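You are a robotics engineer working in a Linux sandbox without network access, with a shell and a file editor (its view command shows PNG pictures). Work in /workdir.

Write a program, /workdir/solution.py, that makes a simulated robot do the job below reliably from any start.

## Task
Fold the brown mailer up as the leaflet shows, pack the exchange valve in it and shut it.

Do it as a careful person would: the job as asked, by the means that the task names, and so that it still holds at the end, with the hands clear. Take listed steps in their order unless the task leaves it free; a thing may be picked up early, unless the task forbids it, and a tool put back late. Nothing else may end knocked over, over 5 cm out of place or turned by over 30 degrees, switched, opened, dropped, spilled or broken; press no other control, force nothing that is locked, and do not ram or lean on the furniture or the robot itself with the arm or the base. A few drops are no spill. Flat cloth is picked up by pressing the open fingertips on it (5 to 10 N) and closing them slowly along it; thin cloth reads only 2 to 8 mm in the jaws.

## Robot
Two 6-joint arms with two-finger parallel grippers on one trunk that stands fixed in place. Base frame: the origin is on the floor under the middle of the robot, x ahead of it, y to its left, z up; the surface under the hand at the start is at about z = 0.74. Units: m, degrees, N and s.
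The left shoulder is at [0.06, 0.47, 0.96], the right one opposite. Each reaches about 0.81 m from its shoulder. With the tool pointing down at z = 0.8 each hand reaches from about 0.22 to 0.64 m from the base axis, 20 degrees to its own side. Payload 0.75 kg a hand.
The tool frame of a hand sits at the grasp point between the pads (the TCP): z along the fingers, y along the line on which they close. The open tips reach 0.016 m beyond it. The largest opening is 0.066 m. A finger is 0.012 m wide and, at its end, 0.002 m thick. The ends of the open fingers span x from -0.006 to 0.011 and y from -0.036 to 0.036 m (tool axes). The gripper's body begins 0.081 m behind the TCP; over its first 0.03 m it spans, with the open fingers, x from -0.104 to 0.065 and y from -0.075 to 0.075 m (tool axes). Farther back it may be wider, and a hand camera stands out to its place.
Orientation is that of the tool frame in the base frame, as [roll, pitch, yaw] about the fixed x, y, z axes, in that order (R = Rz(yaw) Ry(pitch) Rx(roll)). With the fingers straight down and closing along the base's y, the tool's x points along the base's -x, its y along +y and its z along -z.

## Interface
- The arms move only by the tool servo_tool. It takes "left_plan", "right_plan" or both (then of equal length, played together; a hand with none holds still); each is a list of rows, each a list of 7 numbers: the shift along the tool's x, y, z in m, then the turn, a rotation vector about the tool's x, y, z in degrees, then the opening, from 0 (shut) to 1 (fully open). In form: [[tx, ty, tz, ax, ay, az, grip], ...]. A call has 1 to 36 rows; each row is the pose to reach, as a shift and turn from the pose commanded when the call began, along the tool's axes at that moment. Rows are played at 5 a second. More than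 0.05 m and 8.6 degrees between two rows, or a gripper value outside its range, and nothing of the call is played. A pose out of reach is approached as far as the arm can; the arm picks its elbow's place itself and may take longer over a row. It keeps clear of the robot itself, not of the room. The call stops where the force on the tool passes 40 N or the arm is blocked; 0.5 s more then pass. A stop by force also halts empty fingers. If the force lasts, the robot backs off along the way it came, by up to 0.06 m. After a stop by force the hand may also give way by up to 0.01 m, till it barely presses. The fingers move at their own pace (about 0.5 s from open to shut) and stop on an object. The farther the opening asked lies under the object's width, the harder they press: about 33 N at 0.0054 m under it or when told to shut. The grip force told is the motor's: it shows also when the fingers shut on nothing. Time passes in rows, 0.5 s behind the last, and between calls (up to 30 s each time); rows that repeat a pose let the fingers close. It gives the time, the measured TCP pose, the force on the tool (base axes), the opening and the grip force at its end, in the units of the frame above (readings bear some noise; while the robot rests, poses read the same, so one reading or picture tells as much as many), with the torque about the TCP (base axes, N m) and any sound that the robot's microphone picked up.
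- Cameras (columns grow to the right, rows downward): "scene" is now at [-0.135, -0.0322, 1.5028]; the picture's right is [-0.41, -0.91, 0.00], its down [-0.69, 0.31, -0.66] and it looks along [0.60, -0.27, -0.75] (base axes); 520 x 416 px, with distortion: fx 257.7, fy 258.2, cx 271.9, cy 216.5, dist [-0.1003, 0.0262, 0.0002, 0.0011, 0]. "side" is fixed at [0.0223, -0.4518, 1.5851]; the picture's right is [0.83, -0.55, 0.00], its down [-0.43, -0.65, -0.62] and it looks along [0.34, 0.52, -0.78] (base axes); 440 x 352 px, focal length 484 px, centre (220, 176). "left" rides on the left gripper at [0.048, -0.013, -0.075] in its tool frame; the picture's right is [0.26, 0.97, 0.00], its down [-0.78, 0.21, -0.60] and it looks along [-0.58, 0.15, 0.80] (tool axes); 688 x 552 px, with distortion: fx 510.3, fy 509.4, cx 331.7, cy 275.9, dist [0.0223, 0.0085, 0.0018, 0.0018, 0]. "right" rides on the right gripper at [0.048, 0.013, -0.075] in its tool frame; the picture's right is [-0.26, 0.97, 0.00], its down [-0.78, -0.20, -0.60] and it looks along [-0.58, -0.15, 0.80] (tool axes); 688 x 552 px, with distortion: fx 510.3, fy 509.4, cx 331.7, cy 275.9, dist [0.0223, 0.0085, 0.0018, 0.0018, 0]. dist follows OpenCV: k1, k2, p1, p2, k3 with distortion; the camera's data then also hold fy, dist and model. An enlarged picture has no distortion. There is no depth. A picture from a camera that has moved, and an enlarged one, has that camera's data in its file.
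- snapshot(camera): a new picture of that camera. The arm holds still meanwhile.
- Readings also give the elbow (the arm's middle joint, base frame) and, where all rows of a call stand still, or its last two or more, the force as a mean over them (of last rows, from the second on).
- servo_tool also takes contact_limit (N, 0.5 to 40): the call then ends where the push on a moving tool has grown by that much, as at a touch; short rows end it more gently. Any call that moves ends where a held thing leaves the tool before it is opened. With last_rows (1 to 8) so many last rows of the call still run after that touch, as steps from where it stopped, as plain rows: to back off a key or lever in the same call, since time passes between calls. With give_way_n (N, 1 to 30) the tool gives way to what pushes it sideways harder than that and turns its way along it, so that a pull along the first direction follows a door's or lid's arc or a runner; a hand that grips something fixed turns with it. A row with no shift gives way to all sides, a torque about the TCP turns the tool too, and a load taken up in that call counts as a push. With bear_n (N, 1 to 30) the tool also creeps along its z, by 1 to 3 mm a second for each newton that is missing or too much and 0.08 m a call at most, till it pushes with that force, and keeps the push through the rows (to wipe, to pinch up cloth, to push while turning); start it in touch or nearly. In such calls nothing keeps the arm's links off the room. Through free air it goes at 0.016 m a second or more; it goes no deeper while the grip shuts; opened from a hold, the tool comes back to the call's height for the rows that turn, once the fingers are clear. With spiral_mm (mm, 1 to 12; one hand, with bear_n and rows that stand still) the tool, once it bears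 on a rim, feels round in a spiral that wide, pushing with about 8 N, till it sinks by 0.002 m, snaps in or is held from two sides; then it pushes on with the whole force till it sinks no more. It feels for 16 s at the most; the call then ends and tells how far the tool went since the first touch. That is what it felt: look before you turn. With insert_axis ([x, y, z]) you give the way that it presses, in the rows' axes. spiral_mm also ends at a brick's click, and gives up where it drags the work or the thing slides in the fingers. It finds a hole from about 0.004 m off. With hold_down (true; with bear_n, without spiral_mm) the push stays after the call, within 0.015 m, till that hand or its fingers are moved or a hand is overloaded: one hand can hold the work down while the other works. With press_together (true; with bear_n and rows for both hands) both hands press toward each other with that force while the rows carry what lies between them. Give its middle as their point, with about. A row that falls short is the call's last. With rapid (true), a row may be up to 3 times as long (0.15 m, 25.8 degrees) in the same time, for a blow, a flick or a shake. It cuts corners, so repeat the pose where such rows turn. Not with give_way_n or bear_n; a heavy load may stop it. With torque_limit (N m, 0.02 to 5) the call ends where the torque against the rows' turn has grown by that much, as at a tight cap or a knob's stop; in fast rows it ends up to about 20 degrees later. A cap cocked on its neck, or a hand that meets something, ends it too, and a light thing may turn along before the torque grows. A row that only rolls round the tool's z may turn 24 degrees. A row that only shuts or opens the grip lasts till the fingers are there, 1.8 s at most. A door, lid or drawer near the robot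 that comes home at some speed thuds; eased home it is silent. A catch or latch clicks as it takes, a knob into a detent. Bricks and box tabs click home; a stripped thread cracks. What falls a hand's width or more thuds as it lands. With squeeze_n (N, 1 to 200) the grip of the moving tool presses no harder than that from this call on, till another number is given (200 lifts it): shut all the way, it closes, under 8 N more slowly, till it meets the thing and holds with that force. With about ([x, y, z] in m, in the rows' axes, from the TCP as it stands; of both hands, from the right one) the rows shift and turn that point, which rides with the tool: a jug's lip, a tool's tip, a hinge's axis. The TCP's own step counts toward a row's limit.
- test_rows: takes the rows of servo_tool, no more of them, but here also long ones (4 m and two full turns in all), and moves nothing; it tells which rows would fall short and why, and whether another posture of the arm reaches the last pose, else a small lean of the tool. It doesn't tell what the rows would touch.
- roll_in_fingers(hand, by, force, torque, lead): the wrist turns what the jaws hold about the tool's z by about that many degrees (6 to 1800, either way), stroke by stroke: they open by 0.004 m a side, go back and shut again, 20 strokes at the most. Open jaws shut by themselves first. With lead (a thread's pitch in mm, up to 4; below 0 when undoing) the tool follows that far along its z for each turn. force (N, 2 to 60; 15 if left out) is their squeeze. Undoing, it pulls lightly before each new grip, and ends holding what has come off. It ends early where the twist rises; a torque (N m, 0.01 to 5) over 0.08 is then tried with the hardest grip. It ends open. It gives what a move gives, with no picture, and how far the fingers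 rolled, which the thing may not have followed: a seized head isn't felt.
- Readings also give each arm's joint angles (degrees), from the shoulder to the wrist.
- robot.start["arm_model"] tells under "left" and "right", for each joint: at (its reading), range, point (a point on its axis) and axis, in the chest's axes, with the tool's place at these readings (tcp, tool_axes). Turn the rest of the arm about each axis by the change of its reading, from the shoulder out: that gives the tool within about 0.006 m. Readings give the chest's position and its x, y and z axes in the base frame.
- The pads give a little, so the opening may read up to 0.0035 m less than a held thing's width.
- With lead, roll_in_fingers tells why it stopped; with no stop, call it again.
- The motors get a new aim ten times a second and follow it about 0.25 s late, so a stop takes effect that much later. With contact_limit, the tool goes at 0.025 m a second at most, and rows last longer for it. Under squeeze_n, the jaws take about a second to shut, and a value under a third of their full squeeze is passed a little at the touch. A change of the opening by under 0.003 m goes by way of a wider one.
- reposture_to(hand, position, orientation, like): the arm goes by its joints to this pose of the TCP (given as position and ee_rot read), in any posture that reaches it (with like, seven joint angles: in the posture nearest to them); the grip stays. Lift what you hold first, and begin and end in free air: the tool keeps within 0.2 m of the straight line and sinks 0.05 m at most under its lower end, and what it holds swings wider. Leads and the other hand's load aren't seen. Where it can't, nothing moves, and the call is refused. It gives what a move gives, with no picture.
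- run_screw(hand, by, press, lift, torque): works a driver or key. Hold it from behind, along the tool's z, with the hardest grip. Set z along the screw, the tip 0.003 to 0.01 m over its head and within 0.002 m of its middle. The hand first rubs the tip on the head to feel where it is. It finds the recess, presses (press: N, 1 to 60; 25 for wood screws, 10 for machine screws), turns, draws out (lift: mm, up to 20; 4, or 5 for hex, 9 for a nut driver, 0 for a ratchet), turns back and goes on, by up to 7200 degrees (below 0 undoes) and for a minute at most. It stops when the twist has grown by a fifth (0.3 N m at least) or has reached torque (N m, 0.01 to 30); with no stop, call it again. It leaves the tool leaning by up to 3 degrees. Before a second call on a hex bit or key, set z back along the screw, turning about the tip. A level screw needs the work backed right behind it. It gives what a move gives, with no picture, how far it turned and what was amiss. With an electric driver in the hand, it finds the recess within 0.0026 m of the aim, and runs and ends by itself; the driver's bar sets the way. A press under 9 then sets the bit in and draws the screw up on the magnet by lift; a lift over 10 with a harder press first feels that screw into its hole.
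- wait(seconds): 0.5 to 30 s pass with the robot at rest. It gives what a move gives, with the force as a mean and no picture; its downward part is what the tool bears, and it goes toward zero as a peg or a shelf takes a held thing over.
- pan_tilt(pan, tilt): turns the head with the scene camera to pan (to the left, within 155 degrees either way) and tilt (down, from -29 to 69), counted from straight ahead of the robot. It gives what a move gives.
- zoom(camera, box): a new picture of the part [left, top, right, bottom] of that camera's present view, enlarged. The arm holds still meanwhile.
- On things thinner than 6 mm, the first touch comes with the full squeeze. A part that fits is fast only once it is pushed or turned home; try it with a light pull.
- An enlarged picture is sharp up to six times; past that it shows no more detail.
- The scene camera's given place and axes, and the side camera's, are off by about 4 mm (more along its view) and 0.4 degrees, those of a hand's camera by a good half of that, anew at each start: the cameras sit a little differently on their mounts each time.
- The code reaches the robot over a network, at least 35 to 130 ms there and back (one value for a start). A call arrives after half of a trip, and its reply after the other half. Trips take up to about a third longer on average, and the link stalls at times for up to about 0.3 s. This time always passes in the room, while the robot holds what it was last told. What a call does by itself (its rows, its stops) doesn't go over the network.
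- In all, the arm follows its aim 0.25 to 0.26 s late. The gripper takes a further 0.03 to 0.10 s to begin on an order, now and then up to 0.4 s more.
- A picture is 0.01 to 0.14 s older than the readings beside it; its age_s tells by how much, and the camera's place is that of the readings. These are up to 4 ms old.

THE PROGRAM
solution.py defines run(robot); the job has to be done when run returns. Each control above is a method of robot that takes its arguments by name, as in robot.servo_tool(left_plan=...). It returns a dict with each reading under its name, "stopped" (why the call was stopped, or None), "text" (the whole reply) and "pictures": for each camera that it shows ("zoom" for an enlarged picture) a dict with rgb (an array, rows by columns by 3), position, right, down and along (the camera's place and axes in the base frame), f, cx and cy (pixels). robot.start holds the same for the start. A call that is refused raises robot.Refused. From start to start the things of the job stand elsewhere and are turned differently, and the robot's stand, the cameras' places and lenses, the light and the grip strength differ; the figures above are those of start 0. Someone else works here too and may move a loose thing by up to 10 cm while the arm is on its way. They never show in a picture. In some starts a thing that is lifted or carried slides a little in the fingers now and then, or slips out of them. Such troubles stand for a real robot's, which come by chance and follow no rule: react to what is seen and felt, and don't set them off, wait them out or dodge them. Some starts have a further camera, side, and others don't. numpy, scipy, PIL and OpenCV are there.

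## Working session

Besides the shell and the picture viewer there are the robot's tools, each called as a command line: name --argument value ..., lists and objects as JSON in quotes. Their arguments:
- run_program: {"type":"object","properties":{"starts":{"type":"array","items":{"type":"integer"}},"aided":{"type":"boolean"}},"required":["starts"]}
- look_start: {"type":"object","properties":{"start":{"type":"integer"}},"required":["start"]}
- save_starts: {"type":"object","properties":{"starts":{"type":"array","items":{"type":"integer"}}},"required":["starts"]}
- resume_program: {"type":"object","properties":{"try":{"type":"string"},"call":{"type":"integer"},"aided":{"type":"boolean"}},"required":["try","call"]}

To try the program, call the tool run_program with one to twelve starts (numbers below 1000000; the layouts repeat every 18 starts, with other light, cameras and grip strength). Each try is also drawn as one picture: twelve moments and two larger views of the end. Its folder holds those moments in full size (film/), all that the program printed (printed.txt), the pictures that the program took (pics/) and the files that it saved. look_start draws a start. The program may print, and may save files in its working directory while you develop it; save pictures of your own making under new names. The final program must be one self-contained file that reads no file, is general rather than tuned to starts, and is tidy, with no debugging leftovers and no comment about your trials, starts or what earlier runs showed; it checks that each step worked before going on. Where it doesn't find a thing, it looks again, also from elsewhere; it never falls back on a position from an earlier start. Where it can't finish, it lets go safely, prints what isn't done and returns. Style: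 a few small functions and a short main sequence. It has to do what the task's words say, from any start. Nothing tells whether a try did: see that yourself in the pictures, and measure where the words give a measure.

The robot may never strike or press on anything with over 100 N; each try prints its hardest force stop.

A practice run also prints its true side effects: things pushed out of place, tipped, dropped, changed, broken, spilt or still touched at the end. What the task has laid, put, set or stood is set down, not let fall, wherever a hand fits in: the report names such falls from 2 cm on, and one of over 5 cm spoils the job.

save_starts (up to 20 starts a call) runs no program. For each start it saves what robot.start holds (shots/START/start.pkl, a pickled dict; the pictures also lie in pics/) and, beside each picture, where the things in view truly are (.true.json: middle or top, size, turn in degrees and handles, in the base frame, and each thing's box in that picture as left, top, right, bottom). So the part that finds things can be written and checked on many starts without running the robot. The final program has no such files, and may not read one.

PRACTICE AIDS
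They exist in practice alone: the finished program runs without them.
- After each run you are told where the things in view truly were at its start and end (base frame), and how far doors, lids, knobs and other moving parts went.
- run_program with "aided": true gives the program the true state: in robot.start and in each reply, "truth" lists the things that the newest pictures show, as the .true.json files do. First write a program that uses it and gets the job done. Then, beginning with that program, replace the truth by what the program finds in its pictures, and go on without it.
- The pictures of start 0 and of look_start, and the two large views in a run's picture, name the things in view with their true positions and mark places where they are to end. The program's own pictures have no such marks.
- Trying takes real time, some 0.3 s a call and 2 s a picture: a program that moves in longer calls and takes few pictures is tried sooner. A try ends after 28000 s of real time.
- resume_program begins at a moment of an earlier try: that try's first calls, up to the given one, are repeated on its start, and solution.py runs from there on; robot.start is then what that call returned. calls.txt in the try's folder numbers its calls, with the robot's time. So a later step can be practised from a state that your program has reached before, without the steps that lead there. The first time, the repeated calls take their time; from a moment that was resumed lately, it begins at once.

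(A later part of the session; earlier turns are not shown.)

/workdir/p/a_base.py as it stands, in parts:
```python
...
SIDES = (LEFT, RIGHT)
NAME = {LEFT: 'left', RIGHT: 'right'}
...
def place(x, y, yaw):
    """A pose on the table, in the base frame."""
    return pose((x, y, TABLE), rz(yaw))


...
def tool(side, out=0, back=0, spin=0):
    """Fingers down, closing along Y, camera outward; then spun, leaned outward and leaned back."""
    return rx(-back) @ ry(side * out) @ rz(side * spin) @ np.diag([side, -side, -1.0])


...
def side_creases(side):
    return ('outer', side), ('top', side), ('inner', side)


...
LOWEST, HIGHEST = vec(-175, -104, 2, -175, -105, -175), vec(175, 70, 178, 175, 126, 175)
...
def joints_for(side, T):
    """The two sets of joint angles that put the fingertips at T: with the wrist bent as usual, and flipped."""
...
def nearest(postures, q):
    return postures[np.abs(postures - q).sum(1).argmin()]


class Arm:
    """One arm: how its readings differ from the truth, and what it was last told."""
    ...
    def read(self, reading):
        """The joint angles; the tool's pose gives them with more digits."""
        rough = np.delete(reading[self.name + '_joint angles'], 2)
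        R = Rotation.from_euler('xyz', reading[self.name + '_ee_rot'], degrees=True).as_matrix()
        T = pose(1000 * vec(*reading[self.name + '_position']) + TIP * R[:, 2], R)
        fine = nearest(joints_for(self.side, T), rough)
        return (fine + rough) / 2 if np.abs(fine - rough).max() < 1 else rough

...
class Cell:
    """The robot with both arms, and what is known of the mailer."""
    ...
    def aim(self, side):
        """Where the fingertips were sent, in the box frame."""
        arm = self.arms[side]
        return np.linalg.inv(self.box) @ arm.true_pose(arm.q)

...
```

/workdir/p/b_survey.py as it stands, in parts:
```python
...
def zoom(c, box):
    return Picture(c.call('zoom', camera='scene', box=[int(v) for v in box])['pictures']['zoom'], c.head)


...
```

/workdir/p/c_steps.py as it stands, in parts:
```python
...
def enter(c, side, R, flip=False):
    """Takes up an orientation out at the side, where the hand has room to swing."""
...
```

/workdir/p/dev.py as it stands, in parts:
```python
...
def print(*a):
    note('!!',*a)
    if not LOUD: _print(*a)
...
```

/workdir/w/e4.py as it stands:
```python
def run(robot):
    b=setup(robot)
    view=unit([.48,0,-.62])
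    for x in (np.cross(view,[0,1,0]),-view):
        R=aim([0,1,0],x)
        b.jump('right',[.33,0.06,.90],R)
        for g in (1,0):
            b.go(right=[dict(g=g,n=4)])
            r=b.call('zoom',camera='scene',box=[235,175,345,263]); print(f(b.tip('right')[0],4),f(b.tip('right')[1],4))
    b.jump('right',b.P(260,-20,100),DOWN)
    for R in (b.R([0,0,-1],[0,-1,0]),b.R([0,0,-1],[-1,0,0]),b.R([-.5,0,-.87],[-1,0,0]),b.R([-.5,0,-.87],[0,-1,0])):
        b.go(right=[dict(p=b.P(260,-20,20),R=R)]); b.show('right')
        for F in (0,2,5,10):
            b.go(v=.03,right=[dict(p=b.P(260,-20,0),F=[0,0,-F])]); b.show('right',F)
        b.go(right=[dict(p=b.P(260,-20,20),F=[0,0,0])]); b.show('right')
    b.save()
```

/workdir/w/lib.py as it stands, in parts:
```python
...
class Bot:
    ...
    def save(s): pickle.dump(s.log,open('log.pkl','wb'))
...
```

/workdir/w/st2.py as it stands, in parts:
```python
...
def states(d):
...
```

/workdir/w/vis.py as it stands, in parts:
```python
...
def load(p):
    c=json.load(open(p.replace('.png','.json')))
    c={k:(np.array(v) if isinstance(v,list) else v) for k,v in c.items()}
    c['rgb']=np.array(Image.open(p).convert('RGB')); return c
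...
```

View /workdir/w/ends_086.png

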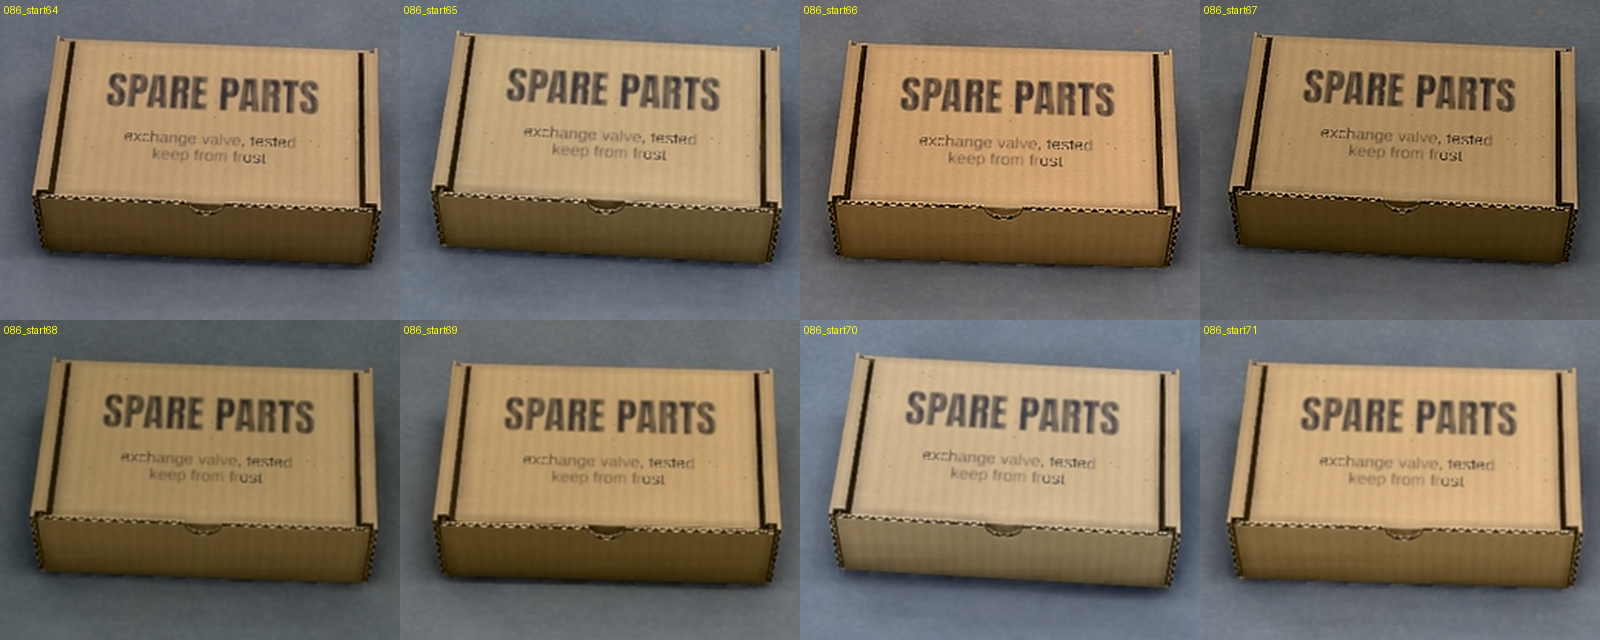

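```bash
cd /workdir && awk '$2>600 && $2<800 {printf "%s:%s:%s ", $1,$2,substr($4,1,2)}' runs/086_start67/calls.txt; echo; awk '$2>380 && $2<445 {printf "%s:%s:%s ", $1,$2,substr($4,1,2)}' runs/085_start58/calls.txt; echo; cat > w/zs.py <<'E'
import sys,glob
from PIL import Image,ImageDraw
d,a,b=sys.argv[1],int(sys.argv[2]),int(sys.argv[3])
calls=[l.split() for l in open(f'runs/{d}/calls.txt')]
z=[c for c in calls if c[3]=='zoom']
fs=sorted(glob.glob(f'runs/{d}/pics/*zoom.png'))
assert len(z)==len(fs),(len(z),len(fs))
sel=[(c,f) for c,f in zip(z,fs) if a<=int(c[0])<=b]
W,H=480,384;cols=3
out=Image.new('RGB',(W*cols,H*((len(sel)+cols-1)//cols)))
for i,(c,f) in enumerate(sel):
    im=Image.open(f).convert('RGB').resize((W,H),Image.LANCZOS)
    ImageDraw.Draw(im).text((4,4),f'{c[0]} {c[1]} {f.split("/")[-1]}',fill=(255,0,0))
    out.paste(im,((i%cols)*W,(i//cols)*H))
out.save('w/zs.png')
E
python w/zs.py 086_start67 175 245; cat mk; cat p/e4.py; cat p/dev.py | head -70
```

```text
201:600.3:se 202:604.0:se 203:604.1:zo 204:608.5:re 205:612.9:se 206:616.9:re 207:618.6:re 208:623.6:se 209:626.7:re 210:626.8:zo 211:632.8:re 212:637.3:se 213:638.9:re 214:642.3:se 215:648.0:se 216:649.2:se 217:650.5:se 218:652.2:se 219:655.6:se 220:658.1:se 221:664.7:se 222:667.9:se 223:671.6:se 224:671.7:zo 225:676.3:re 226:679.7:re 227:683.4:se 228:689.0:se 229:692.0:se 230:692.1:zo 231:695.3:re 232:699.7:se 233:703.6:re 234:707.0:se 235:709.4:se 236:715.2:se 237:718.5:se 238:721.9:se 239:722.0:zo 240:726.0:re 241:730.5:se 242:731.3:re 243:734.5:se 244:737.0:se 245:742.8:se 246:746.0:se 247:749.5:se 248:749.6:zo 249:753.9:re 250:758.3:se 251:762.4:re 252:770.3:se 253:774.9:se 254:778.9:re 255:783.7:se 256:788.1:se 257:790.3:se 258:797.9:wa 
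139:381.6:se 140:385.2:se 141:385.2:zo 142:391.0:re 143:395.4:se 144:399.7:re 145:402.9:se 146:405.3:se 147:406.6:se 148:410.4:se 149:414.5:re 150:419.5:se 151:422.5:re 152:422.5:zo 153:429.2:re 154:433.6:se 155:437.5:re 156:440.7:se 157:443.1:se 
#!/bin/bash
# mk file.py [rundir call]...
cd /workdir; cat p/a_base.py p/b_*.py p/dev.py p/c_steps.py p/d_main.py "$1" > solution.py; shift
if [ -n "$1" ]; then python - "$@" >> solution.py <<'P'
import pickle,base64,glob,sys
out=[]
for d,n in zip(sys.argv[1::2],sys.argv[2::2]):
    o=open(glob.glob('runs/'+d)[0]+'/states.pkl','rb'); S={}; R={}
    try:
        while 1:
            k,s,r=pickle.load(o); S[k]=s
            if r and 'left_position' in r: R[k]=r
    except EOFError: pass
    n=int(n); r=R[max(k for k in R if k<=n)]
    out.append((d+':'+str(n),list(r['left_position'])+list(r['right_position'])+[r['time_s']/1000],base64.b64encode(S[n])))
print('RESUME=',out)
P
fi
python -m py_compile solution.py


_run=run
def run(robot):
    import traceback
    try: _run(robot)
    except Exception: note(traceback.format_exc()); _print('crash, see log')


# ---- dev only
import pickle,base64,os,time
def f(v,n=0):
    v=np.round(np.array(v,float),n); return (v.astype(int) if n==0 else v).tolist()
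TN={'front':'front wall','back':'back wall','lid':'lid','flap':'tuck flap'}
for s_ in SIDES:
    for k_,n_ in (('front ear','front ear'),('back ear','back ear'),('outer','outer wall'),('top','wall top'),('inner','inner wall'),('wing','lid wing')): TN[k_,s_]=NAME[s_]+' '+n_
SHORT={k:(k if isinstance(k,str) else NAME[k[1]][0].upper()+''.join(w[0] for w in k[0].split())) for k in TN}
_print=print; LOUD=False; HELP=False
def note(*a):
    with open('log.txt','a') as o: _print(*a,file=o)
    if LOUD: _print(*a)
def print(*a):
    note('!!',*a)
    if not LOUD: _print(*a)
_call=Cell.call
def keep(c,r=None):
    with open('states.pkl','ab') as o: pickle.dump((c.n,pickle.dumps(({s:vars(a) for s,a in c.arms.items()},{k:v for k,v in vars(c).items() if k not in('robot','reading','arms','overview')})),r),o)
def call_(self,control,**a):
    r=_call(self,control,**a); self.n=getattr(self,'n',0)+1
    if 'truth' in r:
        old=getattr(self,'truth',{}); self.truth={**old,**{t['name'].replace('brown mailer ',''):t for t in r['truth']}}; self.seen={t['name'].replace('brown mailer ','') for t in r['truth']}
        for k in('brown mailer','exchange valve'):
            if k in old and np.linalg.norm(np.subtract(old[k]['centre'],self.truth[k]['centre']))>.015: note('   [%d %s %s moved %s>%s yaw %s tilt %s]'%(self.n,control,k,old[k]['centre'],self.truth[k]['centre'],self.truth[k]['yaw'],self.truth[k]['tilt']))
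    for l in r.get('text','').split('\n'):
        if l.startswith('heard') or 'short' in l: note('   [%d %s]'%(self.n,l[:150]))
    if r.get('stopped'): note('   [%d stop: %s]'%(self.n,r['stopped'][:110]))
    keep(self,{k:v for k,v in r.items() if k not in('pictures','truth','text')})
    return r
Cell.call=call_
LAST={}
def restore(robot):
    r=robot.start; key=vec(*r['left_position'],*r['right_position'],r['time_s']/1000)
    name,_,blob=min(RESUME,key=lambda e:np.abs(key-e[1]).sum()); note('resume',name)
    c=Cell(robot); arms,rest=pickle.loads(base64.b64decode(blob)); rest['name']=name
    for s in SIDES: vars(c.arms[s]).update(arms[s])
    vars(c).update(rest); c.overview=zoom(c,OVERVIEW); tell(c,'resumed'); return c
def true_state(c):
    t=c.truth; m=t['brown mailer']; yaw=m['yaw']
    if 'left outer wall' in c.seen and 'right outer wall' in c.seen:
        d=np.subtract(t['right outer wall']['centre'],t['left outer wall']['centre']); y=np.degrees(np.arctan2(d[1],d[0]))
        if abs(y-yaw)<1.5: yaw=y
    return (1000*m['centre'][0],1000*m['centre'][1],yaw),{k:t[n]['now'] for k,n in TN.items() if n in t}
def xyyaw(T): return vec(T[0,3],T[1,3],heading(T))
def started(c):
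    if hasattr(c,'truth'): c.W=c.box@np.linalg.inv(place(*true_state(c)[0])); note('start',f(xyyaw(c.box),1),'true',f(true_state(c)[0],1))
def off(c): return f(xyyaw(np.linalg.inv(c.box)@c.W@place(*true_state(c)[0])),1)
def tell(c,tag='',hands=()):
    if not hasattr(c,'W'): return note(c.n,tag,*['|%s err%s w%.1f'%(NAME[h][0],f(c.tips(h)[:3,3]-c.aim(h)[:3,3]),c.width(h)) for h in hands])
    p,a=true_state(c); m=c.truth['brown mailer']
    s='%d %s off%s%s %s'%(c.n,tag,off(c),' tilt%s'%m['tilt'] if m['tilt'] else '',' '.join('%s%s%d'%(SHORT[k],'=' if TN[k] in c.seen else '~',round(v)) for k,v in a.items() if abs(v-LAST.get(k,0))>1.4))
    LAST.update({k:v for k,v in a.items() if abs(v-LAST.get(k,0))>1.4})
    for h in hands: s+=' |%s err%s F%s w%.1f'%(NAME[h][0],f(c.tips(h)[:3,3]-c.aim(h)[:3,3]),f(c.box[:3,:3].T@c.reading[NAME[h]+'_force']),c.width(h))
    note(s.replace(', ',','))
_look=look
def look(c,*guesses):
    before=c.box,dict(c.angles)
    try: _look(c,*guesses); bad=False
    except Trouble as e:
        if not(HELP and hasattr(c,'W')): raise
        bad=True; note('VISION LOST',e)
    with open('looks.pkl','ab') as o: pickle.dump(dict(n=c.n,before=before,guesses=guesses,after=(c.box,c.angles),head=c.head,W=getattr(c,'W',None),true=true_state(c) if hasattr(c,'W') else None,seen=getattr(c,'seen',None)),o)
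    if not hasattr(c,'W'): return note(c.n,'look',f(xyyaw(c.box),1),' '.join('%s=%d'%(SHORT[k],v) for k,v in c.angles.items() if abs(v)>3))
    p,a=true_state(c); err={k:c.angles[k]-a[k] for k in a}
    tell(c,'LOOK %s q%.2f {%s}'%(f(p),c.quality,' '.join('%s%s%+d'%(SHORT[k],'' if TN[k] in c.seen else '~',round(v)) for k,v in err.items() if abs(v)>3.5)))
    if np.abs(off(c)).max()>4 or any(abs(v)>15 and TN[k] in c.seen and k[0] not in('top','inner') for k,v in err.items()): note('VISION OFF')
    if HELP and(bad or np.abs(off(c)).max()>4 or any(abs(v)>15 and TN[k] in c.seen and k[0] not in('top','inner') for k,v in err.items())):
        note('VISION FAIL, truth used'); c.box=c.W@place(*p); c.angles={**c.angles,**{k:v for k,v in a.items() if TN[k] in c.seen or bad}}
```

View /workdir/w/zs.png

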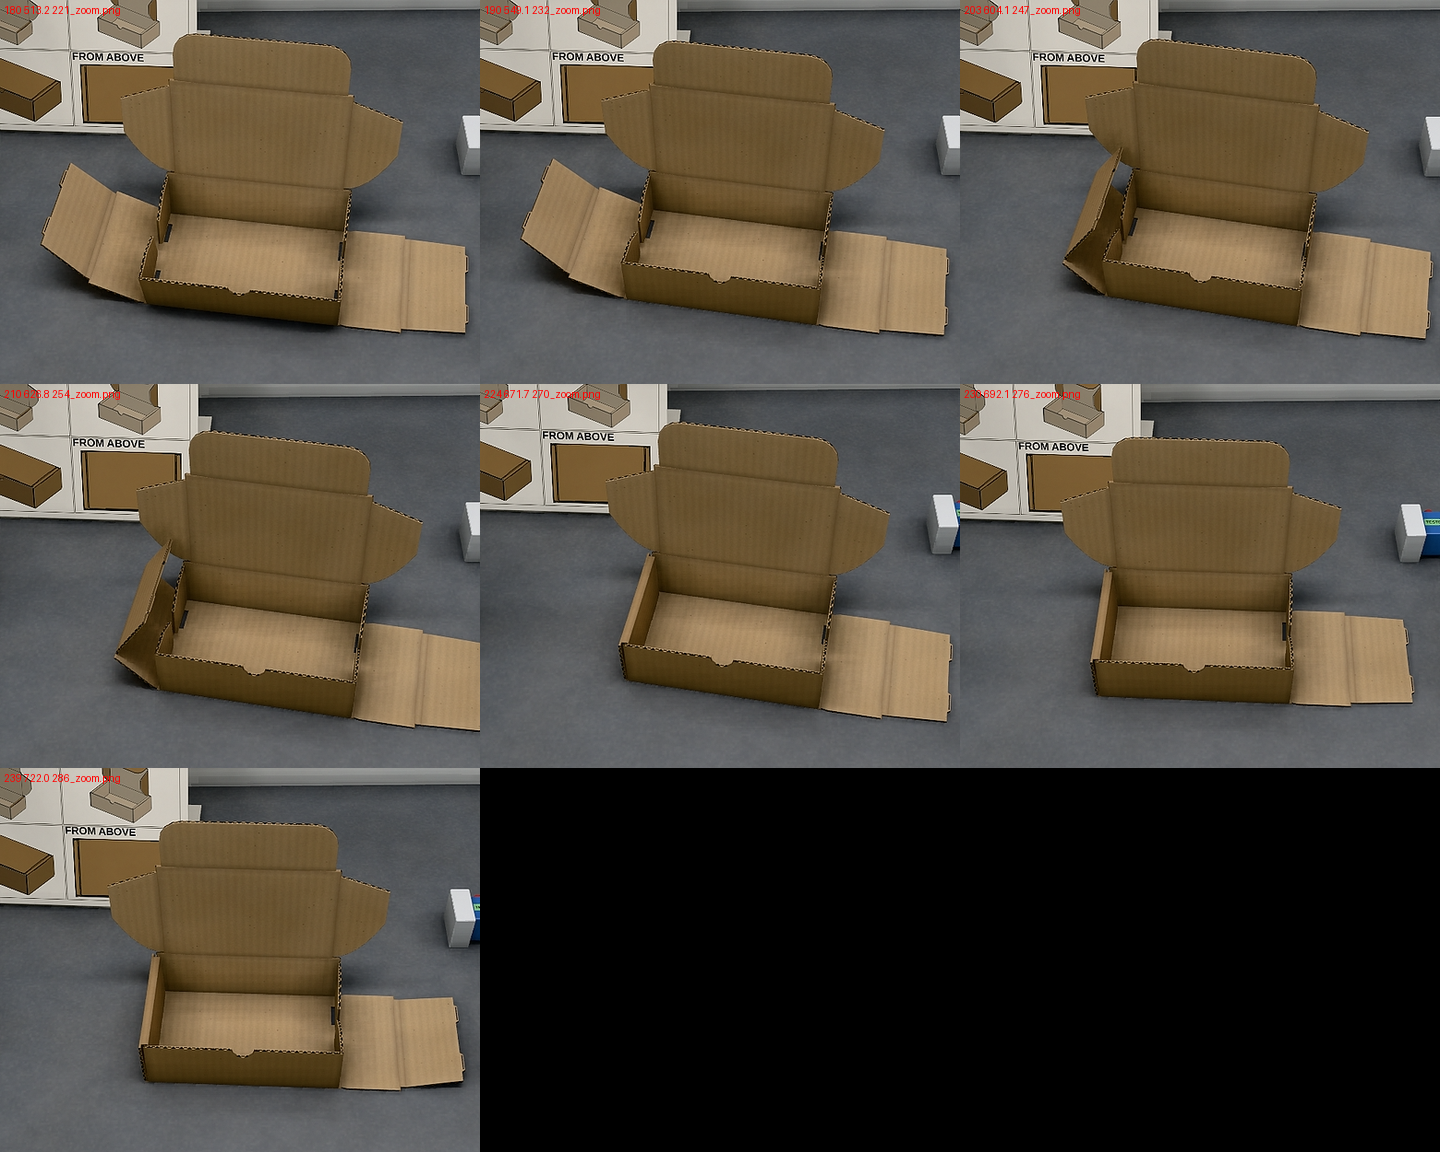

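```bash
cd /workdir && cat w/dry.py; grep -n "def square_walls" -A12 p/c_steps.py; grep -n "def crease_side" -A24 p/c_steps.py; grep -n "def roll_side" -A32 p/c_steps.py; grep -n "def centre" -A10 p/d_main.py; grep -n "def drag" -A18 p/c_steps.py; grep -h "LOOK" runs/074_start*/log.txt | head -40 | cut -c1-110
```

```text
# dry run: python w/dry.py [start] [filter]
import sys,pickle,inspect,json,glob; sys.path.insert(0,'/workdir/w')
import clear
from scipy.spatial import cKDTree
exec(''.join(open(f).read() for f in ['/workdir/p/a_base.py','/workdir/p/c_steps.py','/workdir/p/d_main.py']))
exec('def apart'+open('/workdir/p/b_survey.py').read().split('def apart')[1].split('\n\n\n')[0])
import os; DRIFT=eval(os.environ.get('DRIFT','0'))
K=int(sys.argv[1]); ONLY=sys.argv[2:] 
st=pickle.load(open('/workdir/shots/%d/start.pkl'%K,'rb')); LOG={}; TR={}
for fn in glob.glob(f'/workdir/shots/{K}/pics/*.true.json'):
    j=json.load(open(fn)); j=j if isinstance(j,list) else j.get('things',j); TR.update({t['name']:t for t in j})
P_=lambda n:place(1000*TR[n]['centre'][0],1000*TR[n]['centre'][1],TR[n]['yaw'])
class Rob:
    start=st; Refused=KeyError
    def __getattr__(s,n): return lambda **k:{'stopped':None,'text':'click'}
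Cell.tips=Cell.aim; Cell.width=lambda c,s:35 if JOB_[0].endswith(('valve','aside')) else 9 if JOB_[0].startswith('roll_') else 2
JOB_=['']; MOV=[()]; _o=Arm.order
def order(a):
    c=C
    if ONLY and not any(w in JOB_[0] for w in ONLY): return _o(a)
    fn=[f.function for f in inspect.stack(0) if f.filename=='<string>']
    L=LOG.setdefault((JOB_[0][:26],a.side,'F' if a.q[4]<0 else 'N'),dict(q=[],step=0,near={})); L['q'].append(a.q)
    if 'jump' not in fn: L['step']=max(L['step'],abs(a.q-getattr(a,'prev',a.q)).max())
    a.prev=a.q; at=np.round(c.aim(a.side)[:3,3]).astype(int).tolist()
    def near(k,d):
        if d<L['near'].get(k,(99,))[0]: L['near'][k]=(d,at)
    G=lambda b:{k:carry(b.true_pose(b.q),v[::5]) for k,v in clear.gripper(b.side,b.grip).items()}
    g=G(a); W=np.vstack(list(g.values())); near('slab',np.hypot(np.maximum(W[:,0]-176,0),np.maximum(W[:,2]-835,0)).min()-8)
    near('leaflet',((610-W[:,0])*.94+(W[:,2]-740)*.34)[abs(W[:,1])<290].min(initial=99))
    if 'valve' not in JOB_[0] and c.valve is not None: near('valve',np.linalg.norm((abs(carry(np.linalg.inv(c.valve),W)-(0,0,23))-(66,25,23)).clip(0),axis=1).min())
    B=np.vstack([v for k,v in g.items() if k not in('tip','fing')]); near('table',B[:,2].min()-740)
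    Pb=carry(np.linalg.inv(c.box),np.vstack([B,g['fing']]))
    for n in PANELS:
        anc=[n]
        while PANELS[anc[-1]][0]: anc.append(PANELS[anc[-1]][0])
        if any(c.angles[k]>20 for k in anc) and not any(k in MOV[0] for k in anc): near(n if isinstance(n,str) else NAME[n[1]][0].upper()+n[0],clear.pdist(Pb,n,c.angles)+5)
    o=G(c.arms[-a.side]); near('hand',cKDTree(W).query(np.vstack(list(o.values())))[0].min()-8)
    return _o(a)
Arm.order=order
def survey(c):
    c.box,c.valve=P_('brown mailer'),P_('exchange valve')
    for s in SIDES: c.jump(s,place(345,-290*s,-90)@pose((0,0,200),tool(s,25)))
calibrate=lambda c,s:True
def look(c,*g):
    if g: c.angles.update(g[-1])
    c.angles={k:np.float64(v) for k,v in c.angles.items()}
find_valve=lambda c:np.linalg.inv(c.box)@c.valve; zoom=lambda *a:0; OVERVIEW=0; search_valve=lambda p:(C.valve,1)
f=xyyaw=lambda *a:0
block=lambda xs,ys,zs:np.zeros((1,3))
def fold_side(c,s):
    if os.environ.get('LID'):
        c.angles.update(zip(side_creases(s),SIDE_STATES[4])); return
    for fn,st in ((lift_side,1),(crease_side,2),(roll_side,3),(roll_side,4)):
        JOB_[0]='%s %s%d'%(fn.__name__,NAME[s],st); MOV[0]=side_creases(s); fn(c,s); c.angles.update(zip(side_creases(s),SIDE_STATES[st]))
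    MOV[0]=()
def ensure(c,job,stage,step,done,tries=0):
    JOB_[0]='centre '+job
    if stage: centre(c,*stage)
    if 'shut' in job or 'wing' in job and 'flap' in job or 'pack' in job:
        c.angles['back']=86
        if os.environ.get('LID'): c.box=place(*eval(os.environ['LID']))
    if 'shut' in job and os.environ.get('ST'): c.angles.update(zip(('lid','flap'),eval(os.environ['ST'])))
    JOB_[0]=job; step()
    if 'shut' in job: return
    if 'back wall' in job and DRIFT: c.box=place(*DRIFT)
    if 'aside' in job: c.valve=VALVE_ASIDE
    if 'pack' in job: c.valve=c.box.copy()
    done()
_fold=fold
def fold(c,job,stage,step,goals):
    old=JOB_[0],MOV[0]; MOV[0]=[k for k,(l,u) in goals.items() if abs(u-c.angles[k])>25]+(['back','front'] if 'lift the front' in job else ['front'] if 'front wall up' in job else []); _fold(c,job,stage,step,goals); JOB_[0],MOV[0]=old
trace=lambda c,w,*a,**k:c.move(w)
tell=peek=fine=note=started=lambda *a:None
C=Cell(Rob())
try:
    prepare(C)
    if not ONLY or 'slide' not in ONLY: fold_walls(C); [fold_side(C,s) for s in SIDES]; pack_valve(C); shut_lid(C)
except Trouble as e: print('TROUBLE',JOB_,e,[np.round(a.q) for a in C.arms.values()])
for k,L in LOG.items():
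    q=np.array(L['q'])
    if k[0]: print(*k,'q1<%d'%q[:,1].max(),'q3 %d..%d q4 %d..%d q5 %d..%d'%tuple(np.c_[q.min(0),q.max(0)][3:].ravel()),'step',int(L['step']),' '.join('%s %d@%s'%(n,d+{'slab':8,'hand':8}.get(n,0 if n in('leaflet','valve','table') else -5),str(p).replace(' ','')) for n,(d,p) in L['near'].items() if d<(25 if n=="slab" else 14)))
277:def square_walls(c, s):
278-    """Pushes the walls up so that their ears sink below the side wall's top; the lid's wing stays clear of the side."""
279-    enter(c, s, tool(s, 35))
280-    back = [dict(p=(s * 175, 122, 135), grip=0), dict(p=(s * 118, 122, 125)), dict(p=(s * 118, 81, 125), speed=60),
281-            dict(rows=3), dict(p=(s * 118, 100, 125), speed=40), dict(p=(s * 180, 100, 135))]
282-    front = [dict(p=(s * 170, -105, 135)), dict(p=(s * 60, -105, 42)), dict(p=(s * 60, -61, 42), speed=60),
283-             dict(rows=3), dict(p=(s * 60, -75, 42), speed=30), dict(p=(s * 100, -100, 130))]
284-    c.move({s: back + front + [dict(p=rest_place(s))]})
285-
286-
287-def lift_side(c, s):
288-    """Wedges a finger under the edge of a flat side and breaks the crease of its outer wall."""
289-    def at(a):
307:def crease_side(c, s):
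308-    """Pushes a side wall up and breaks the crease at its top.
309-
310-    The finger starts close to that crease and draws away from it, so that the inner wall's crease is spared.
311-    """
312-    R, (outer, top, inner) = scoop(s, 50), (c.angles[name] for name in side_creases(s))
313-    start = on_side(s, (max(3, outer - 10), top, inner), 44, R)
314-    hold_bottom(c, -s)
315-    square_walls(c, s); fine(c,s,'squared')
316-    enter(c, s, R, flip=True)
317-    c.move({s: [{**start, 'by': vec(s * 50, 0, 15)}, {**start, 'speed': 60}]
318-            + [on_side(s, (a, top + 5, inner + 5), 40, R, 1.5) for a in np.linspace(outer, 90, 10)]}); fine(c,s,'outer up')
319-    c.move({s: [on_side(s, (a, top, inner), r, R) for a, r in ((65, 38), (42, 32), (44, 7))]
320-            + [on_side(s, (a, 8, 12), 7, R, 1.5) for a in range(50, 91, 8)]
321-            + [on_side(s, (90, a, 14), r, R, 10) for a, r in np.linspace((16, 7), (72, 16), 8)]}); fine(c,s,'arc')
322-    c.move({s: [dict(by=vec(-s * 3, 0, -4), force=(-s * 5, 0, -12), rows=3),
323-                dict(force=(-s * 6, 0, -22), rows=3), dict(rows=2)]})
324-    c.call('wait', seconds=7); fine(c,s,'bar')
325-    c.move({s: [FREE, dict(by=vec(s * 10, 0, 15), speed=60), dict(p=(s * 175, -25, 85), speed=80),
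326-                dict(p=rest_place(s))]})
327-    let_go(c, -s)
328-
329-
330-def work_tabs_in(c, s):
331-    """Slides the pinch down the walls, then rocks it so that the inner wall goes down, until the tabs click."""
345:def roll_side(c, s):
346-    """Rolls the inner wall down between the fingers, pinches the two walls together and works the tabs home."""
347-    outer, top, inner = (c.angles[name] for name in side_creases(s))
348-    bend, R = top + inner, scoop(s, 15, 4)
349-    start = on_side(s, (outer - 14, 52, bend - 52), 35, R, gap=JAWS)
350-    way = [{**start, 'by': vec(s * 30, 0, 25)}, {**start, 'speed': 60}]
351-    way += [on_side(s, (outer - 14 + (104 - outer) * k, 52 + 12 * k, bend - 52), 35, R, 1.5, JAWS)
352-            for k in np.linspace(.2, 1, 5)]
353-    hold_bottom(c, -s)
354-    enter(c, s, scoop(s, -10, 4))
355-    c.move({s: way}); fine(c,s,'up')
356-    way = []
357-    for a in np.linspace(bend + 20, 175, 12):
358-        top = np.interp(a, (76, 100, 155, 178), (66, 86, 86, 68))
359-        way.append(on_side(s, (90, top, a - top), np.interp(a, (105, 150), (35, 45)),
360-                           scoop(s, np.interp(a, (90, 140), (15, 3)), 4), 3, np.interp(a, (105, 130), (25, 0))))
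361-    grab(c, s, way + [dict(grip=0, by=vec(s * 2, 0, 1), rows=4)], 6, 21); fine(c,s,'pinch')
362-    work_tabs_in(c, s)
363-    c.move({s: [dict(p=(*c.aim(s)[:2, 3], c.tips(s)[2, 3]), force=(0, 0, 0), rows=3),
364-                dict(R=scoop(s, 0, 4), grip=20, rows=4), dict(rows=2)]}); fine(c,s,'open')
365-    R = tool(s, 5, -8)
366-    p = vec(s * 91, -25, 62) - R[:, 0] * 2.5
367-    c.move({s: [dict(by=vec(0, 0, 75)), dict(p=p + (0, 0, 20), R=R, grip=0), dict(p=p, speed=40),
368-                dict(force=(0, 0, -25), rows=4), dict(rows=6)]}); fine(c,s,'pressed')
369-    let_go(c, s)
370-    let_go(c, -s)
371-
372-
373-def on_valve(where, lean, back=0, up=0):
374-    """The right hand's pose with its fingers round the valve's middle, or that much to the back and above."""
375-    along = pose((where[0, 3], where[1, 3], 0), rz((heading(where) + 90) % 180 - 90))
376-    return along @ pose((0, back, up + 23), rx(lean)) @ pose((0, 0, -11), tool(RIGHT))
377-
13:def centre(c, where, slack):
14-    """Slides the mailer to a place unless it is near there, or a half-folded side leaves nowhere to press."""
15-    for _ in range(2):
16-        if apart(c.box, where) > slack and not any(10 < c.angles['outer', s] < 80 for s in SIDES):
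17-            drag(c, where)
18-            look(c)
19-
20-
21-def ensure(c, job, stage, step, done, tries=6):
22-    """Does a step, again if need be, until done() finds that it has worked."""
23-    for _ in range(tries):
100:def drag(c, goal):
101-    """Slides the mailer over the table, with the fingertips on two spots that are in easy reach all the way."""
102-    blank = c.angles['back'] < 20
103-    flat = ((128, 0), (195, 0), (0, 0), (64, 0), (122, 85), (108, 185))[:6 if blank else 2]
104-    spots = np.array([(s * x, y, CARD) if c.angles['outer', s] < 45 else (s * 95, -25, 61)
105-                      for s in SIDES for x, y in flat])
106-    x, y, _ = np.stack([carry(T, spots) for T in (c.box, goal)]).T
107-    left, right = ((np.hypot(x - 360, y + 140 * s) + 20 * (290 - x).clip(0)).max(1) for s in SIDES)
108-    cost = left[:, None] + right + 20 * (255 - (y[:, None] - y).min(2)).clip(0)
109-    R = rz((heading(goal) - heading(c.box)) / 2)
110-    best = np.unravel_index(cost.argmin(), cost.shape)
111-    press(c, {s: (spots[k], R @ tool(s, 29, 10 if blank else -5)) for s, k in zip(SIDES, best)}, 6)
112-    slide(c, goal, {s: (0, 0, -6) for s in SIDES})
113-    let_go(c, *SIDES)
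114-
115-
116-def scoop(side, lean, back=0):
117-    """Closing along X with the camera to the back, leaned so that the outer finger is a ramp."""
118-    return ry(side * lean) @ tool(side, 0, back, 90)
28 LOOK [265,113,-101] q1.00 {} off[-0.1,-0.0,-0.0] 
51 LOOK [265,113,-101] q1.00 {} off[-0.1,-0.0,-0.0] 
61 LOOK [265,113,-101] q1.00 {} off[-0.1,-0.1,-0.0] 
68 LOOK [302,17,-93] q1.00 {} off[0.1,-0.7,-0.4] 
74 LOOK [312,1,-91] q1.00 {} off[0.9,-0.7,-0.5] 
83 LOOK [313,3,-91] q1.00 {} off[0.5,-0.6,-0.4] 
92 LOOK [314,5,-91] q1.00 {} off[0.2,-0.4,-0.3] Lw=32
111 LOOK [419,0,-95] q0.99 {} off[1.5,-1.2,-0.4] 
122 LOOK [420,2,-95] q0.97 {front~-46} off[1.7,-1.3,-0.4] front~107 back~92 lid~-1 Lbe=-20 Rbe=-24
132 LOOK [423,4,-95] q0.99 {} off[1.3,-0.3,-0.4] front~88 Lfe=-13 Rfe=-13
144 LOOK [424,5,-95] q0.98 {Lfe-4} off[1.7,-0.6,-0.6] Lfe=89
156 LOOK [425,4,-95] q0.98 {Lfe-4} off[1.2,-0.7,-0.5] Rfe=90
165 LOOK [427,3,-96] q0.96 {Lfe-4 Lt-12 Li+11} off[1.4,-0.3,-0.6] Lt=12 Li=4
174 LOOK [427,4,-96] q0.96 {Lfe-4} off[1.2,-0.8,-0.6] Lo=27 Lt=15 Li=7
187 LOOK [430,4,-97] q0.96 {Li+5} off[1.7,-0.5,-0.3] front~89 back~87 Lo=52 Lt=58
202 LOOK [431,6,-97] q0.95 {Lfe+6 Lbe+8 Lt+8 Li-7} off[1.0,-0.7,-0.3] Lo=90 Lt=88 Li=91
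211 LOOK [435,6,-95] q0.95 {Lfe+6 Lbe+8 Lt+8 Li-8 Rbe+4 Rt+6 Ri-7} off[2.2,-0.4,-0.4] Rt=-2 Ri=16
220 LOOK [436,5,-95] q0.94 {Lfe+6 Lbe+8 Lt+8 Li-8 Rt+7 Ri-9} off[1.1,0.1,-0.5] Ro=28 Rt=1 Ri=18
233 LOOK [436,4,-95] q0.95 {front~+4 Lfe+5 Lbe+8 Lt+8 Li-8 Rbe+4} off[1.5,0.4,-0.2] front~91 lid~0 Ro=52 Rt=58
247 LOOK [437,2,-95] q0.95 {Lfe+5 Lbe+8 Lt+8 Li-8 Rbe-7 Rt+6} off[1.2,-0.6,-0.5] Ro=90 Rt=86 Ri=93
253 LOOK [417,3,-93] q0.95 {Lfe+5 Lbe+7 Lt+8 Li-8 Rbe-7 Rt+7} off[1.3,-0.2,-0.6] 
262 LOOK [417,3,-93] q0.95 {Lfe+5 Lbe+8 Lt+9 Li-9 Rbe-7 Rt+8} off[1.3,-0.1,-0.5] 
265 LOOK [417,3,-93] q0.93 {front~+4 Lfe+5 Lbe+7 Lt+9 Li-9 Rbe-7 Rt+8} off[1.5,-0.2,-0.5] 
282 LOOK [415,1,-91] q0.95 {front~+4 Lfe+5 Lbe+7 Lt+9 Li-9 Rbe-7 Rt+8} off[1.7,-0.2,-0.4] Lw=92
295 LOOK [413,1,-92] q0.96 {front~+4 Lfe+5 Lbe+7 Lt+9 Li-9 Rbe-7 Rt+8 Rw+4} off[1.4,-0.7,-0.4] Rw=92
311 LOOK [414,0,-92] q0.94 {front~+5 flap~-6 Lfe+6 Lbe+7 Lt+9 Li-9 Rbe-6 Rt+8 Rw+4} off[1.3,1.4,-0.4] 
313 LOOK [414,0,-92] q0.95 {front~+5 flap~-7 Lfe+6 Lbe+7 Lt+9 Li-9 Rbe-6 Rt+9 Rw+4} off[1.4,1.5,-0.4] 
28 LOOK [300,86,-120] q1.00 {} off[0.0,-0.0,-0.0] 
51 LOOK [300,86,-120] q1.00 {} off[-0.1,-0.0,-0.0] 
63 LOOK [300,86,-120] q1.00 {} off[-0.0,-0.1,-0.0] 
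77 LOOK [300,86,-120] q1.00 {} off[-0.1,0.0,-0.0] 
84 LOOK [306,15,-95] q1.00 {} off[-0.1,0.2,-0.1] 
90 LOOK [308,2,-91] q1.00 {} off[-0.6,0.2,-0.2] 
99 LOOK [309,4,-91] q1.00 {} off[-0.8,0.3,-0.0] 
108 LOOK [310,6,-91] q1.00 {} off[-0.9,0.5,-0.1] Lw=32
127 LOOK [414,3,-95] q0.99 {} off[-0.9,-0.6,-0.1] 
138 LOOK [418,2,-96] q0.96 {front~-49} off[-0.7,-0.1,0.0] front~106 back~88 lid~-1 Lbe=-20 Rbe=-24
148 LOOK [422,1,-96] q0.99 {} off[-0.3,0.5,0.1] front~89 Lfe=-14 Rfe=-14
160 LOOK [422,1,-96] q0.96 {Lfe-5 Lbe-4} off[-0.2,-0.1,0.1] Lfe=88
172 LOOK [424,-1,-96] q0.97 {Lfe-5 Lbe-4} off[-1.0,-0.5,0.0] Rfe=91
```

```bash
cd /workdir && cat > w/margin.py <<'E'
# joint margins of the side steps against the box's pose: python w/margin.py
import sys,pickle,glob
exec(''.join(open(f).read() for f in ['/workdir/p/a_base.py','/workdir/p/c_steps.py']))
exec('def apart'+open('/workdir/p/b_survey.py').read().split('def apart')[1].split('\n\n\n')[0])
st=pickle.load(open('/workdir/shots/0/start.pkl','rb'))
class Rob:
    start=st; Refused=KeyError
    def __getattr__(s,n): return lambda **k:{'stopped':None,'text':'click'}
Cell.tips=Cell.aim; Cell.width=lambda c,s:9
tell=fine=note=started=lambda *a:None
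LO,HI=LOWEST.copy(),HIGHEST.copy(); LOWEST=LOWEST-90; HIGHEST=HIGHEST+90
_o=Arm.order; Q=[]
def order(a):
    T=_o(a); Q.append((a.side,nearest(joints_for(a.side,T),a.q),np.round(C.aim(a.side)[:3,3]))); return T
Arm.order=order
STATE={lift_side:(3,3,3),crease_side:(28,10,12),roll_side:(52,58,15)}
def margin(fn,s,box):
    global C
    C=Cell(Rob()); C.box=box; C.angles.update(front=88,back=88); C.angles.update(zip(side_creases(s),STATE[fn]))
    for h in SIDES: enter(C,h,tool(h,25))
    Q.clear()
    try: fn(C,s)
    except Trouble as e: return str(e)[:18]
    m=np.array([np.minimum(q-LO,HI-q) for _,q,_ in Q]); i,j=np.unravel_index(m.argmin(),m.shape)
    return '%s%d=%4d m%3d'%(NAME[Q[i][0]][0],j,Q[i][1][j],m[i,j])+('@%s'%Q[i][2].astype(int) if V else '')
if __name__=='__main__':
  for fn in STATE:
    for s in SIDES:
        V=1; print(fn.__name__,NAME[s],margin(fn,s,place(425,0,-96))); V=0
        for x,y in((425,0),(450,0),(400,0),(425,25),(425,-25)):
            print('  ',x,y,' | '.join(margin(fn,s,place(x,y,a)) for a in(-80,-85,-90,-95,-100,-105)))
  for d in sorted(glob.glob('/workdir/runs/074_start*')):
    o=open(d+'/states.pkl','rb')
    try:
        while 1: k,s,r=pickle.load(o)
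    except EOFError: pass
    arms,_=pickle.loads(s); print(d[-2:],[np.round(arms[h]['offset'],1).tolist() for h in SIDES])
E
python w/margin.py; python - <<'E'
import pickle
st=pickle.load(open('/workdir/shots/0/start.pkl','rb'))
print([j['range'] for j in st['arm_model']['left']['joints']] if 'joints' in st['arm_model']['left'] else st['arm_model']['left'])
E
```

```text
lift_side left r1=  45 m 24@[ 19 -15   5]
   425 0 r1=  48 m 21 | r1=  47 m 22 | r1=  46 m 23 | r1=  45 m 24 | r1=  45 m 24 | l4= -82 m 22
   450 0 r1=  50 m 19 | r1=  49 m 20 | r1=  48 m 21 | r1=  48 m 21 | r1=  47 m 22 | l1=  49 m 20
   400 0 r1=  45 m 24 | r1=  44 m 25 | r1=  43 m 26 | r1=  43 m 26 | r1=  43 m 26 | r5= 151 m 23
   425 25 r1=  50 m 19 | r1=  49 m 20 | r1=  49 m 20 | r1=  48 m 21 | r1=  48 m 21 | l4= -84 m 20
   425 -25 r1=  45 m 24 | r1=  44 m 25 | r1=  43 m 26 | r1=  43 m 26 | l1=  43 m 26 | l1=  47 m 22
lift_side right l1=  47 m 22@[-19 -15   5]
   425 0 l1=  45 m 24 | l1=  45 m 24 | l1=  46 m 23 | l1=  47 m 22 | l1=  48 m 21 | l1=  49 m 20
   450 0 l1=  47 m 22 | l1=  48 m 21 | l1=  48 m 21 | l1=  49 m 20 | l1=  50 m 19 | l1=  52 m 17
   400 0 l1=  43 m 26 | l1=  43 m 26 | l1=  43 m 26 | l1=  44 m 25 | l1=  45 m 24 | l1=  46 m 23
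   425 25 r1=  43 m 26 | l1=  43 m 26 | l1=  43 m 26 | l1=  44 m 25 | l1=  45 m 24 | l1=  46 m 23
   425 -25 l1=  48 m 21 | l1=  48 m 21 | l1=  49 m 20 | l1=  49 m 20 | l1=  50 m 19 | l1=  52 m 17
crease_side left l1=  50 m 19@[-118  122  125]
   425 0 r1=  48 m 21 | r1=  47 m 22 | r1=  46 m 23 | l1=  49 m 20 | l1=  57 m 12 | a place is out of 
   450 0 r1=  51 m 18 | r1=  50 m 19 | r1=  49 m 20 | l1=  56 m 13 | a place is out of  | a place is out of 
   400 0 r1=  45 m 24 | r1=  45 m 24 | r1=  44 m 25 | l1=  43 m 26 | l1=  49 m 20 | l1=  57 m 12
   425 25 r1=  51 m 18 | r1=  50 m 19 | r1=  49 m 20 | r1=  49 m 20 | l1=  53 m 16 | l1=  64 m  5
   425 -25 r1=  45 m 24 | r1=  45 m 24 | l1=  46 m 23 | l1=  52 m 17 | l1=  63 m  6 | a place is out of 
crease_side right l1=  47 m 22@[-19 -15   5]
   425 0 r1=  57 m 12 | r1=  49 m 20 | l1=  46 m 23 | l1=  47 m 22 | l1=  48 m 21 | l1=  49 m 20
   450 0 a place is out of  | r1=  56 m 13 | l1=  49 m 20 | l1=  50 m 19 | l1=  51 m 18 | l1=  52 m 17
   400 0 r1=  49 m 20 | r1=  43 m 26 | l1=  44 m 25 | l1=  45 m 24 | l1=  45 m 24 | l1=  46 m 23
   425 25 r1=  63 m  6 | r1=  52 m 17 | r1=  46 m 23 | l1=  45 m 24 | l1=  45 m 24 | l1=  47 m 22
   425 -25 r1=  53 m 16 | l1=  49 m 20 | l1=  49 m 20 | l1=  50 m 19 | l1=  51 m 18 | l1=  52 m 17
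roll_side left l5=-166 m  8@[-195  -32   94]
   425 0 l1=  48 m 21 | l1=  49 m 20 | l5=-160 m 14 | l5=-165 m  9 | l5=-170 m  4 | l5=-175 m  0
   450 0 l1=  52 m 17 | l1=  52 m 17 | l5=-160 m 14 | l5=-166 m  8 | l5=-171 m  3 | l5=-175 m  0
   400 0 r1=  45 m 24 | l5=-152 m 22 | l5=-159 m 15 | l5=-164 m 10 | l5=-170 m  4 | l5=-175 m  0
   425 25 r1=  51 m 18 | l5=-157 m 17 | l5=-163 m 11 | l5=-169 m  5 | l5=-174 m  0 | l5=-178 m -3
   425 -25 l1=  52 m 17 | l1=  53 m 16 | l1=  53 m 16 | l5=-162 m 12 | l5=-167 m  7 | l5=-172 m  2
roll_side right r1=  49 m 20@[ 95 -32  18]
   425 0 r5=-170 m  4 | r5=-165 m  9 | r5=-160 m 14 | r1=  49 m 20 | r1=  48 m 21 | l1=  49 m 20
   450 0 r5=-171 m  3 | r5=-166 m  8 | r5=-160 m 14 | r1=  52 m 17 | r1=  52 m 17 | l1=  52 m 17
   400 0 r5=-170 m  4 | r5=-164 m 10 | r5=-159 m 15 | r5=-152 m 22 | l1=  45 m 24 | l1=  46 m 23
   425 25 r5=-167 m  7 | r5=-162 m 12 | r1=  53 m 16 | r1=  53 m 16 | r1=  52 m 17 | r1=  52 m 17
   425 -25 r5=-174 m  0 | r5=-169 m  5 | r5=-163 m 11 | r5=-157 m 17 | l1=  51 m 18 | l1=  52 m 17
37 [[1.1, 0.4, 0.5, -3.2, 2.0, -1.6], [-0.2, 0.1, 0.1, -0.3, -0.3, 2.1]]
39 [[-0.3, 0.4, -0.4, 1.4, 1.1, -0.9], [0.6, -0.1, -0.1, -2.2, 0.8, -0.5]]
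40 [[2.4, 0.7, -0.3, -6.0, -3.7, -1.4], [0.1, -0.2, -0.1, -1.0, 0.3, -0.6]]
41 [[-1.0, 0.4, -0.0, 2.7, 0.9, -2.3], [-0.9, -0.3, 0.2, 4.0, -0.4, -1.4]]
46 [[0.2, 0.2, -0.1, 1.1, -0.6, 0.5], [0.4, 0.4, 0.2, -2.7, -0.2, -0.1]]
49 [[-0.9, -0.3, -0.0, 3.8, -1.6, 3.2], [1.6, -0.1, 0.1, -5.5, 0.2, -2.0]]
51 [[0.0, -0.4, -0.1, 0.4, -1.8, -1.6], [-0.2, 0.1, 0.7, 0.9, -0.1, -3.4]]
53 [[0.9, 0.1, 0.2, -2.6, 0.1, -0.9], [-0.8, 0.2, 0.3, 2.0, 0.9, -0.7]]
{'at': [53.82, 25.76, 0.0, 66.54, 0.03, 89.04, 53.45], 'range': [[-175.0, 175.0], [-104.0, 70.0], [0.0, 0.0], [2.0, 178.0], [-175.0, 175.0], [-105.0, 126.0], [-175.0, 175.0]], 'point': [[0.06, 0.47, -0.0481], [0.06, 0.47, 0.0], [0.06, 0.47, 0.0], [0.1686, 0.3215, 0.2443], [0.2866, 0.1602, 0.2363], [0.3456, 0.0795, 0.2322], [0.3441, 0.0815, 0.1275]], 'axis': [[0.0, 0.0, -1.0], [0.8072, 0.5903, 0.0], [0.0, 0.0, 0.0], [0.8072, 0.5903, 0.0], [-0.5899, 0.8065, 0.0402], [0.8071, 0.5904, -0.0005], [0.0143, -0.0187, 0.9997]], 'slides': [False, False, False, False, False, False, False], 'tcp': [0.3428, 0.0832, 0.0326], 'tool_axes': [[-0.9999, 0.0055, 0.0136], [0.0058, 0.9998, 0.0186], [-0.0135, 0.0187, -0.9997]]}
```

```bash
cd /workdir && python - <<'E'
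import pickle,glob,numpy as np
for d in sorted(glob.glob('runs/074_start*')):
    o=open(d+'/states.pkl','rb'); out=[]
    try:
        while 1:
            k,s,r=pickle.load(o)
            if r and 'left_force' in r:
                arms,rest=pickle.loads(s)
                for h,n in((-1,'left'),(1,'right')):
                    F=np.array(r[n+'_force'])
                    if np.linalg.norm(F)>31: out.append((round(float(np.linalg.norm(F))),k,n[0],int(r['time_s']),np.round(F).astype(int).tolist(),round(float(np.linalg.norm(arms[h]['force'])))))
    except EOFError: pass
    print(d[-2:],len(out),str(sorted(out,reverse=True)[:4]).replace(', ',','))
E
grep -h "LOOK.* Lo=5" runs/074_start*/log.txt | cut -c1-24 | tr '\n' ';'; sed -n 60,82p p/d_main.py
```

```text
37 0 []
39 0 []
40 0 []
41 0 []
46 0 []
49 0 []
51 0 []
53 0 []
187 LOOK [430,4,-97] q0.;203 LOOK [432,0,-99] q0.;200 LOOK [421,6,-92] q0.;187 LOOK [433,4,-94] q0.;202 LOOK [433,8,-94] q0.;199 LOOK [424,6,-94] q0.;217 LOOK [429,1,-94] q0.;205 LOOK [435,6,-95] q0.;
def fold_walls(c):
    def back():
        if c.angles['wing', LEFT] < 10:
            fold(c, 'lift a wing', FLAT_STAGE, lambda: raise_wing(c), {('wing', LEFT): (10, 26)})
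        fold_back(c)

    fold(c, 'fold the back wall up', FLAT_STAGE, back,
         {'back': (72, 88), ('wing', LEFT): (-90, 2), **{('back ear', s): (-90, -28) for s in SIDES}})
    fold(c, 'lift the front wall', WALL_STAGE, lambda: raise_front(c),
         {'front': (35, 55), 'back': (60, 88), **{('back ear', s): (-90, -22) for s in SIDES}})
    fold(c, 'fold the front wall up', WALL_STAGE, lambda: fold_front(c),
         {'front': (74, 88), **{('front ear', s): (-90, -12) for s in SIDES}})
    for s in SIDES:
        fold(c, f'fold the {NAME[s]} ears in', (WALL_PLACE, 28), lambda: fold_ears(c, s),
             {('back ear', s): (72, 89), ('front ear', s): (72, 89), 'back': (60, 85), 'front': (55, 79)})


def fold_side(c, s):
    """Lifts, creases and rolls a side, each time going on from the state in which it is seen."""
    def step():
        outer, top, inner = (c.angles[name] for name in side_creases(s))
        (lift_side if outer < 15 else crease_side if outer + top + inner < 85 else roll_side)(c, s)
```

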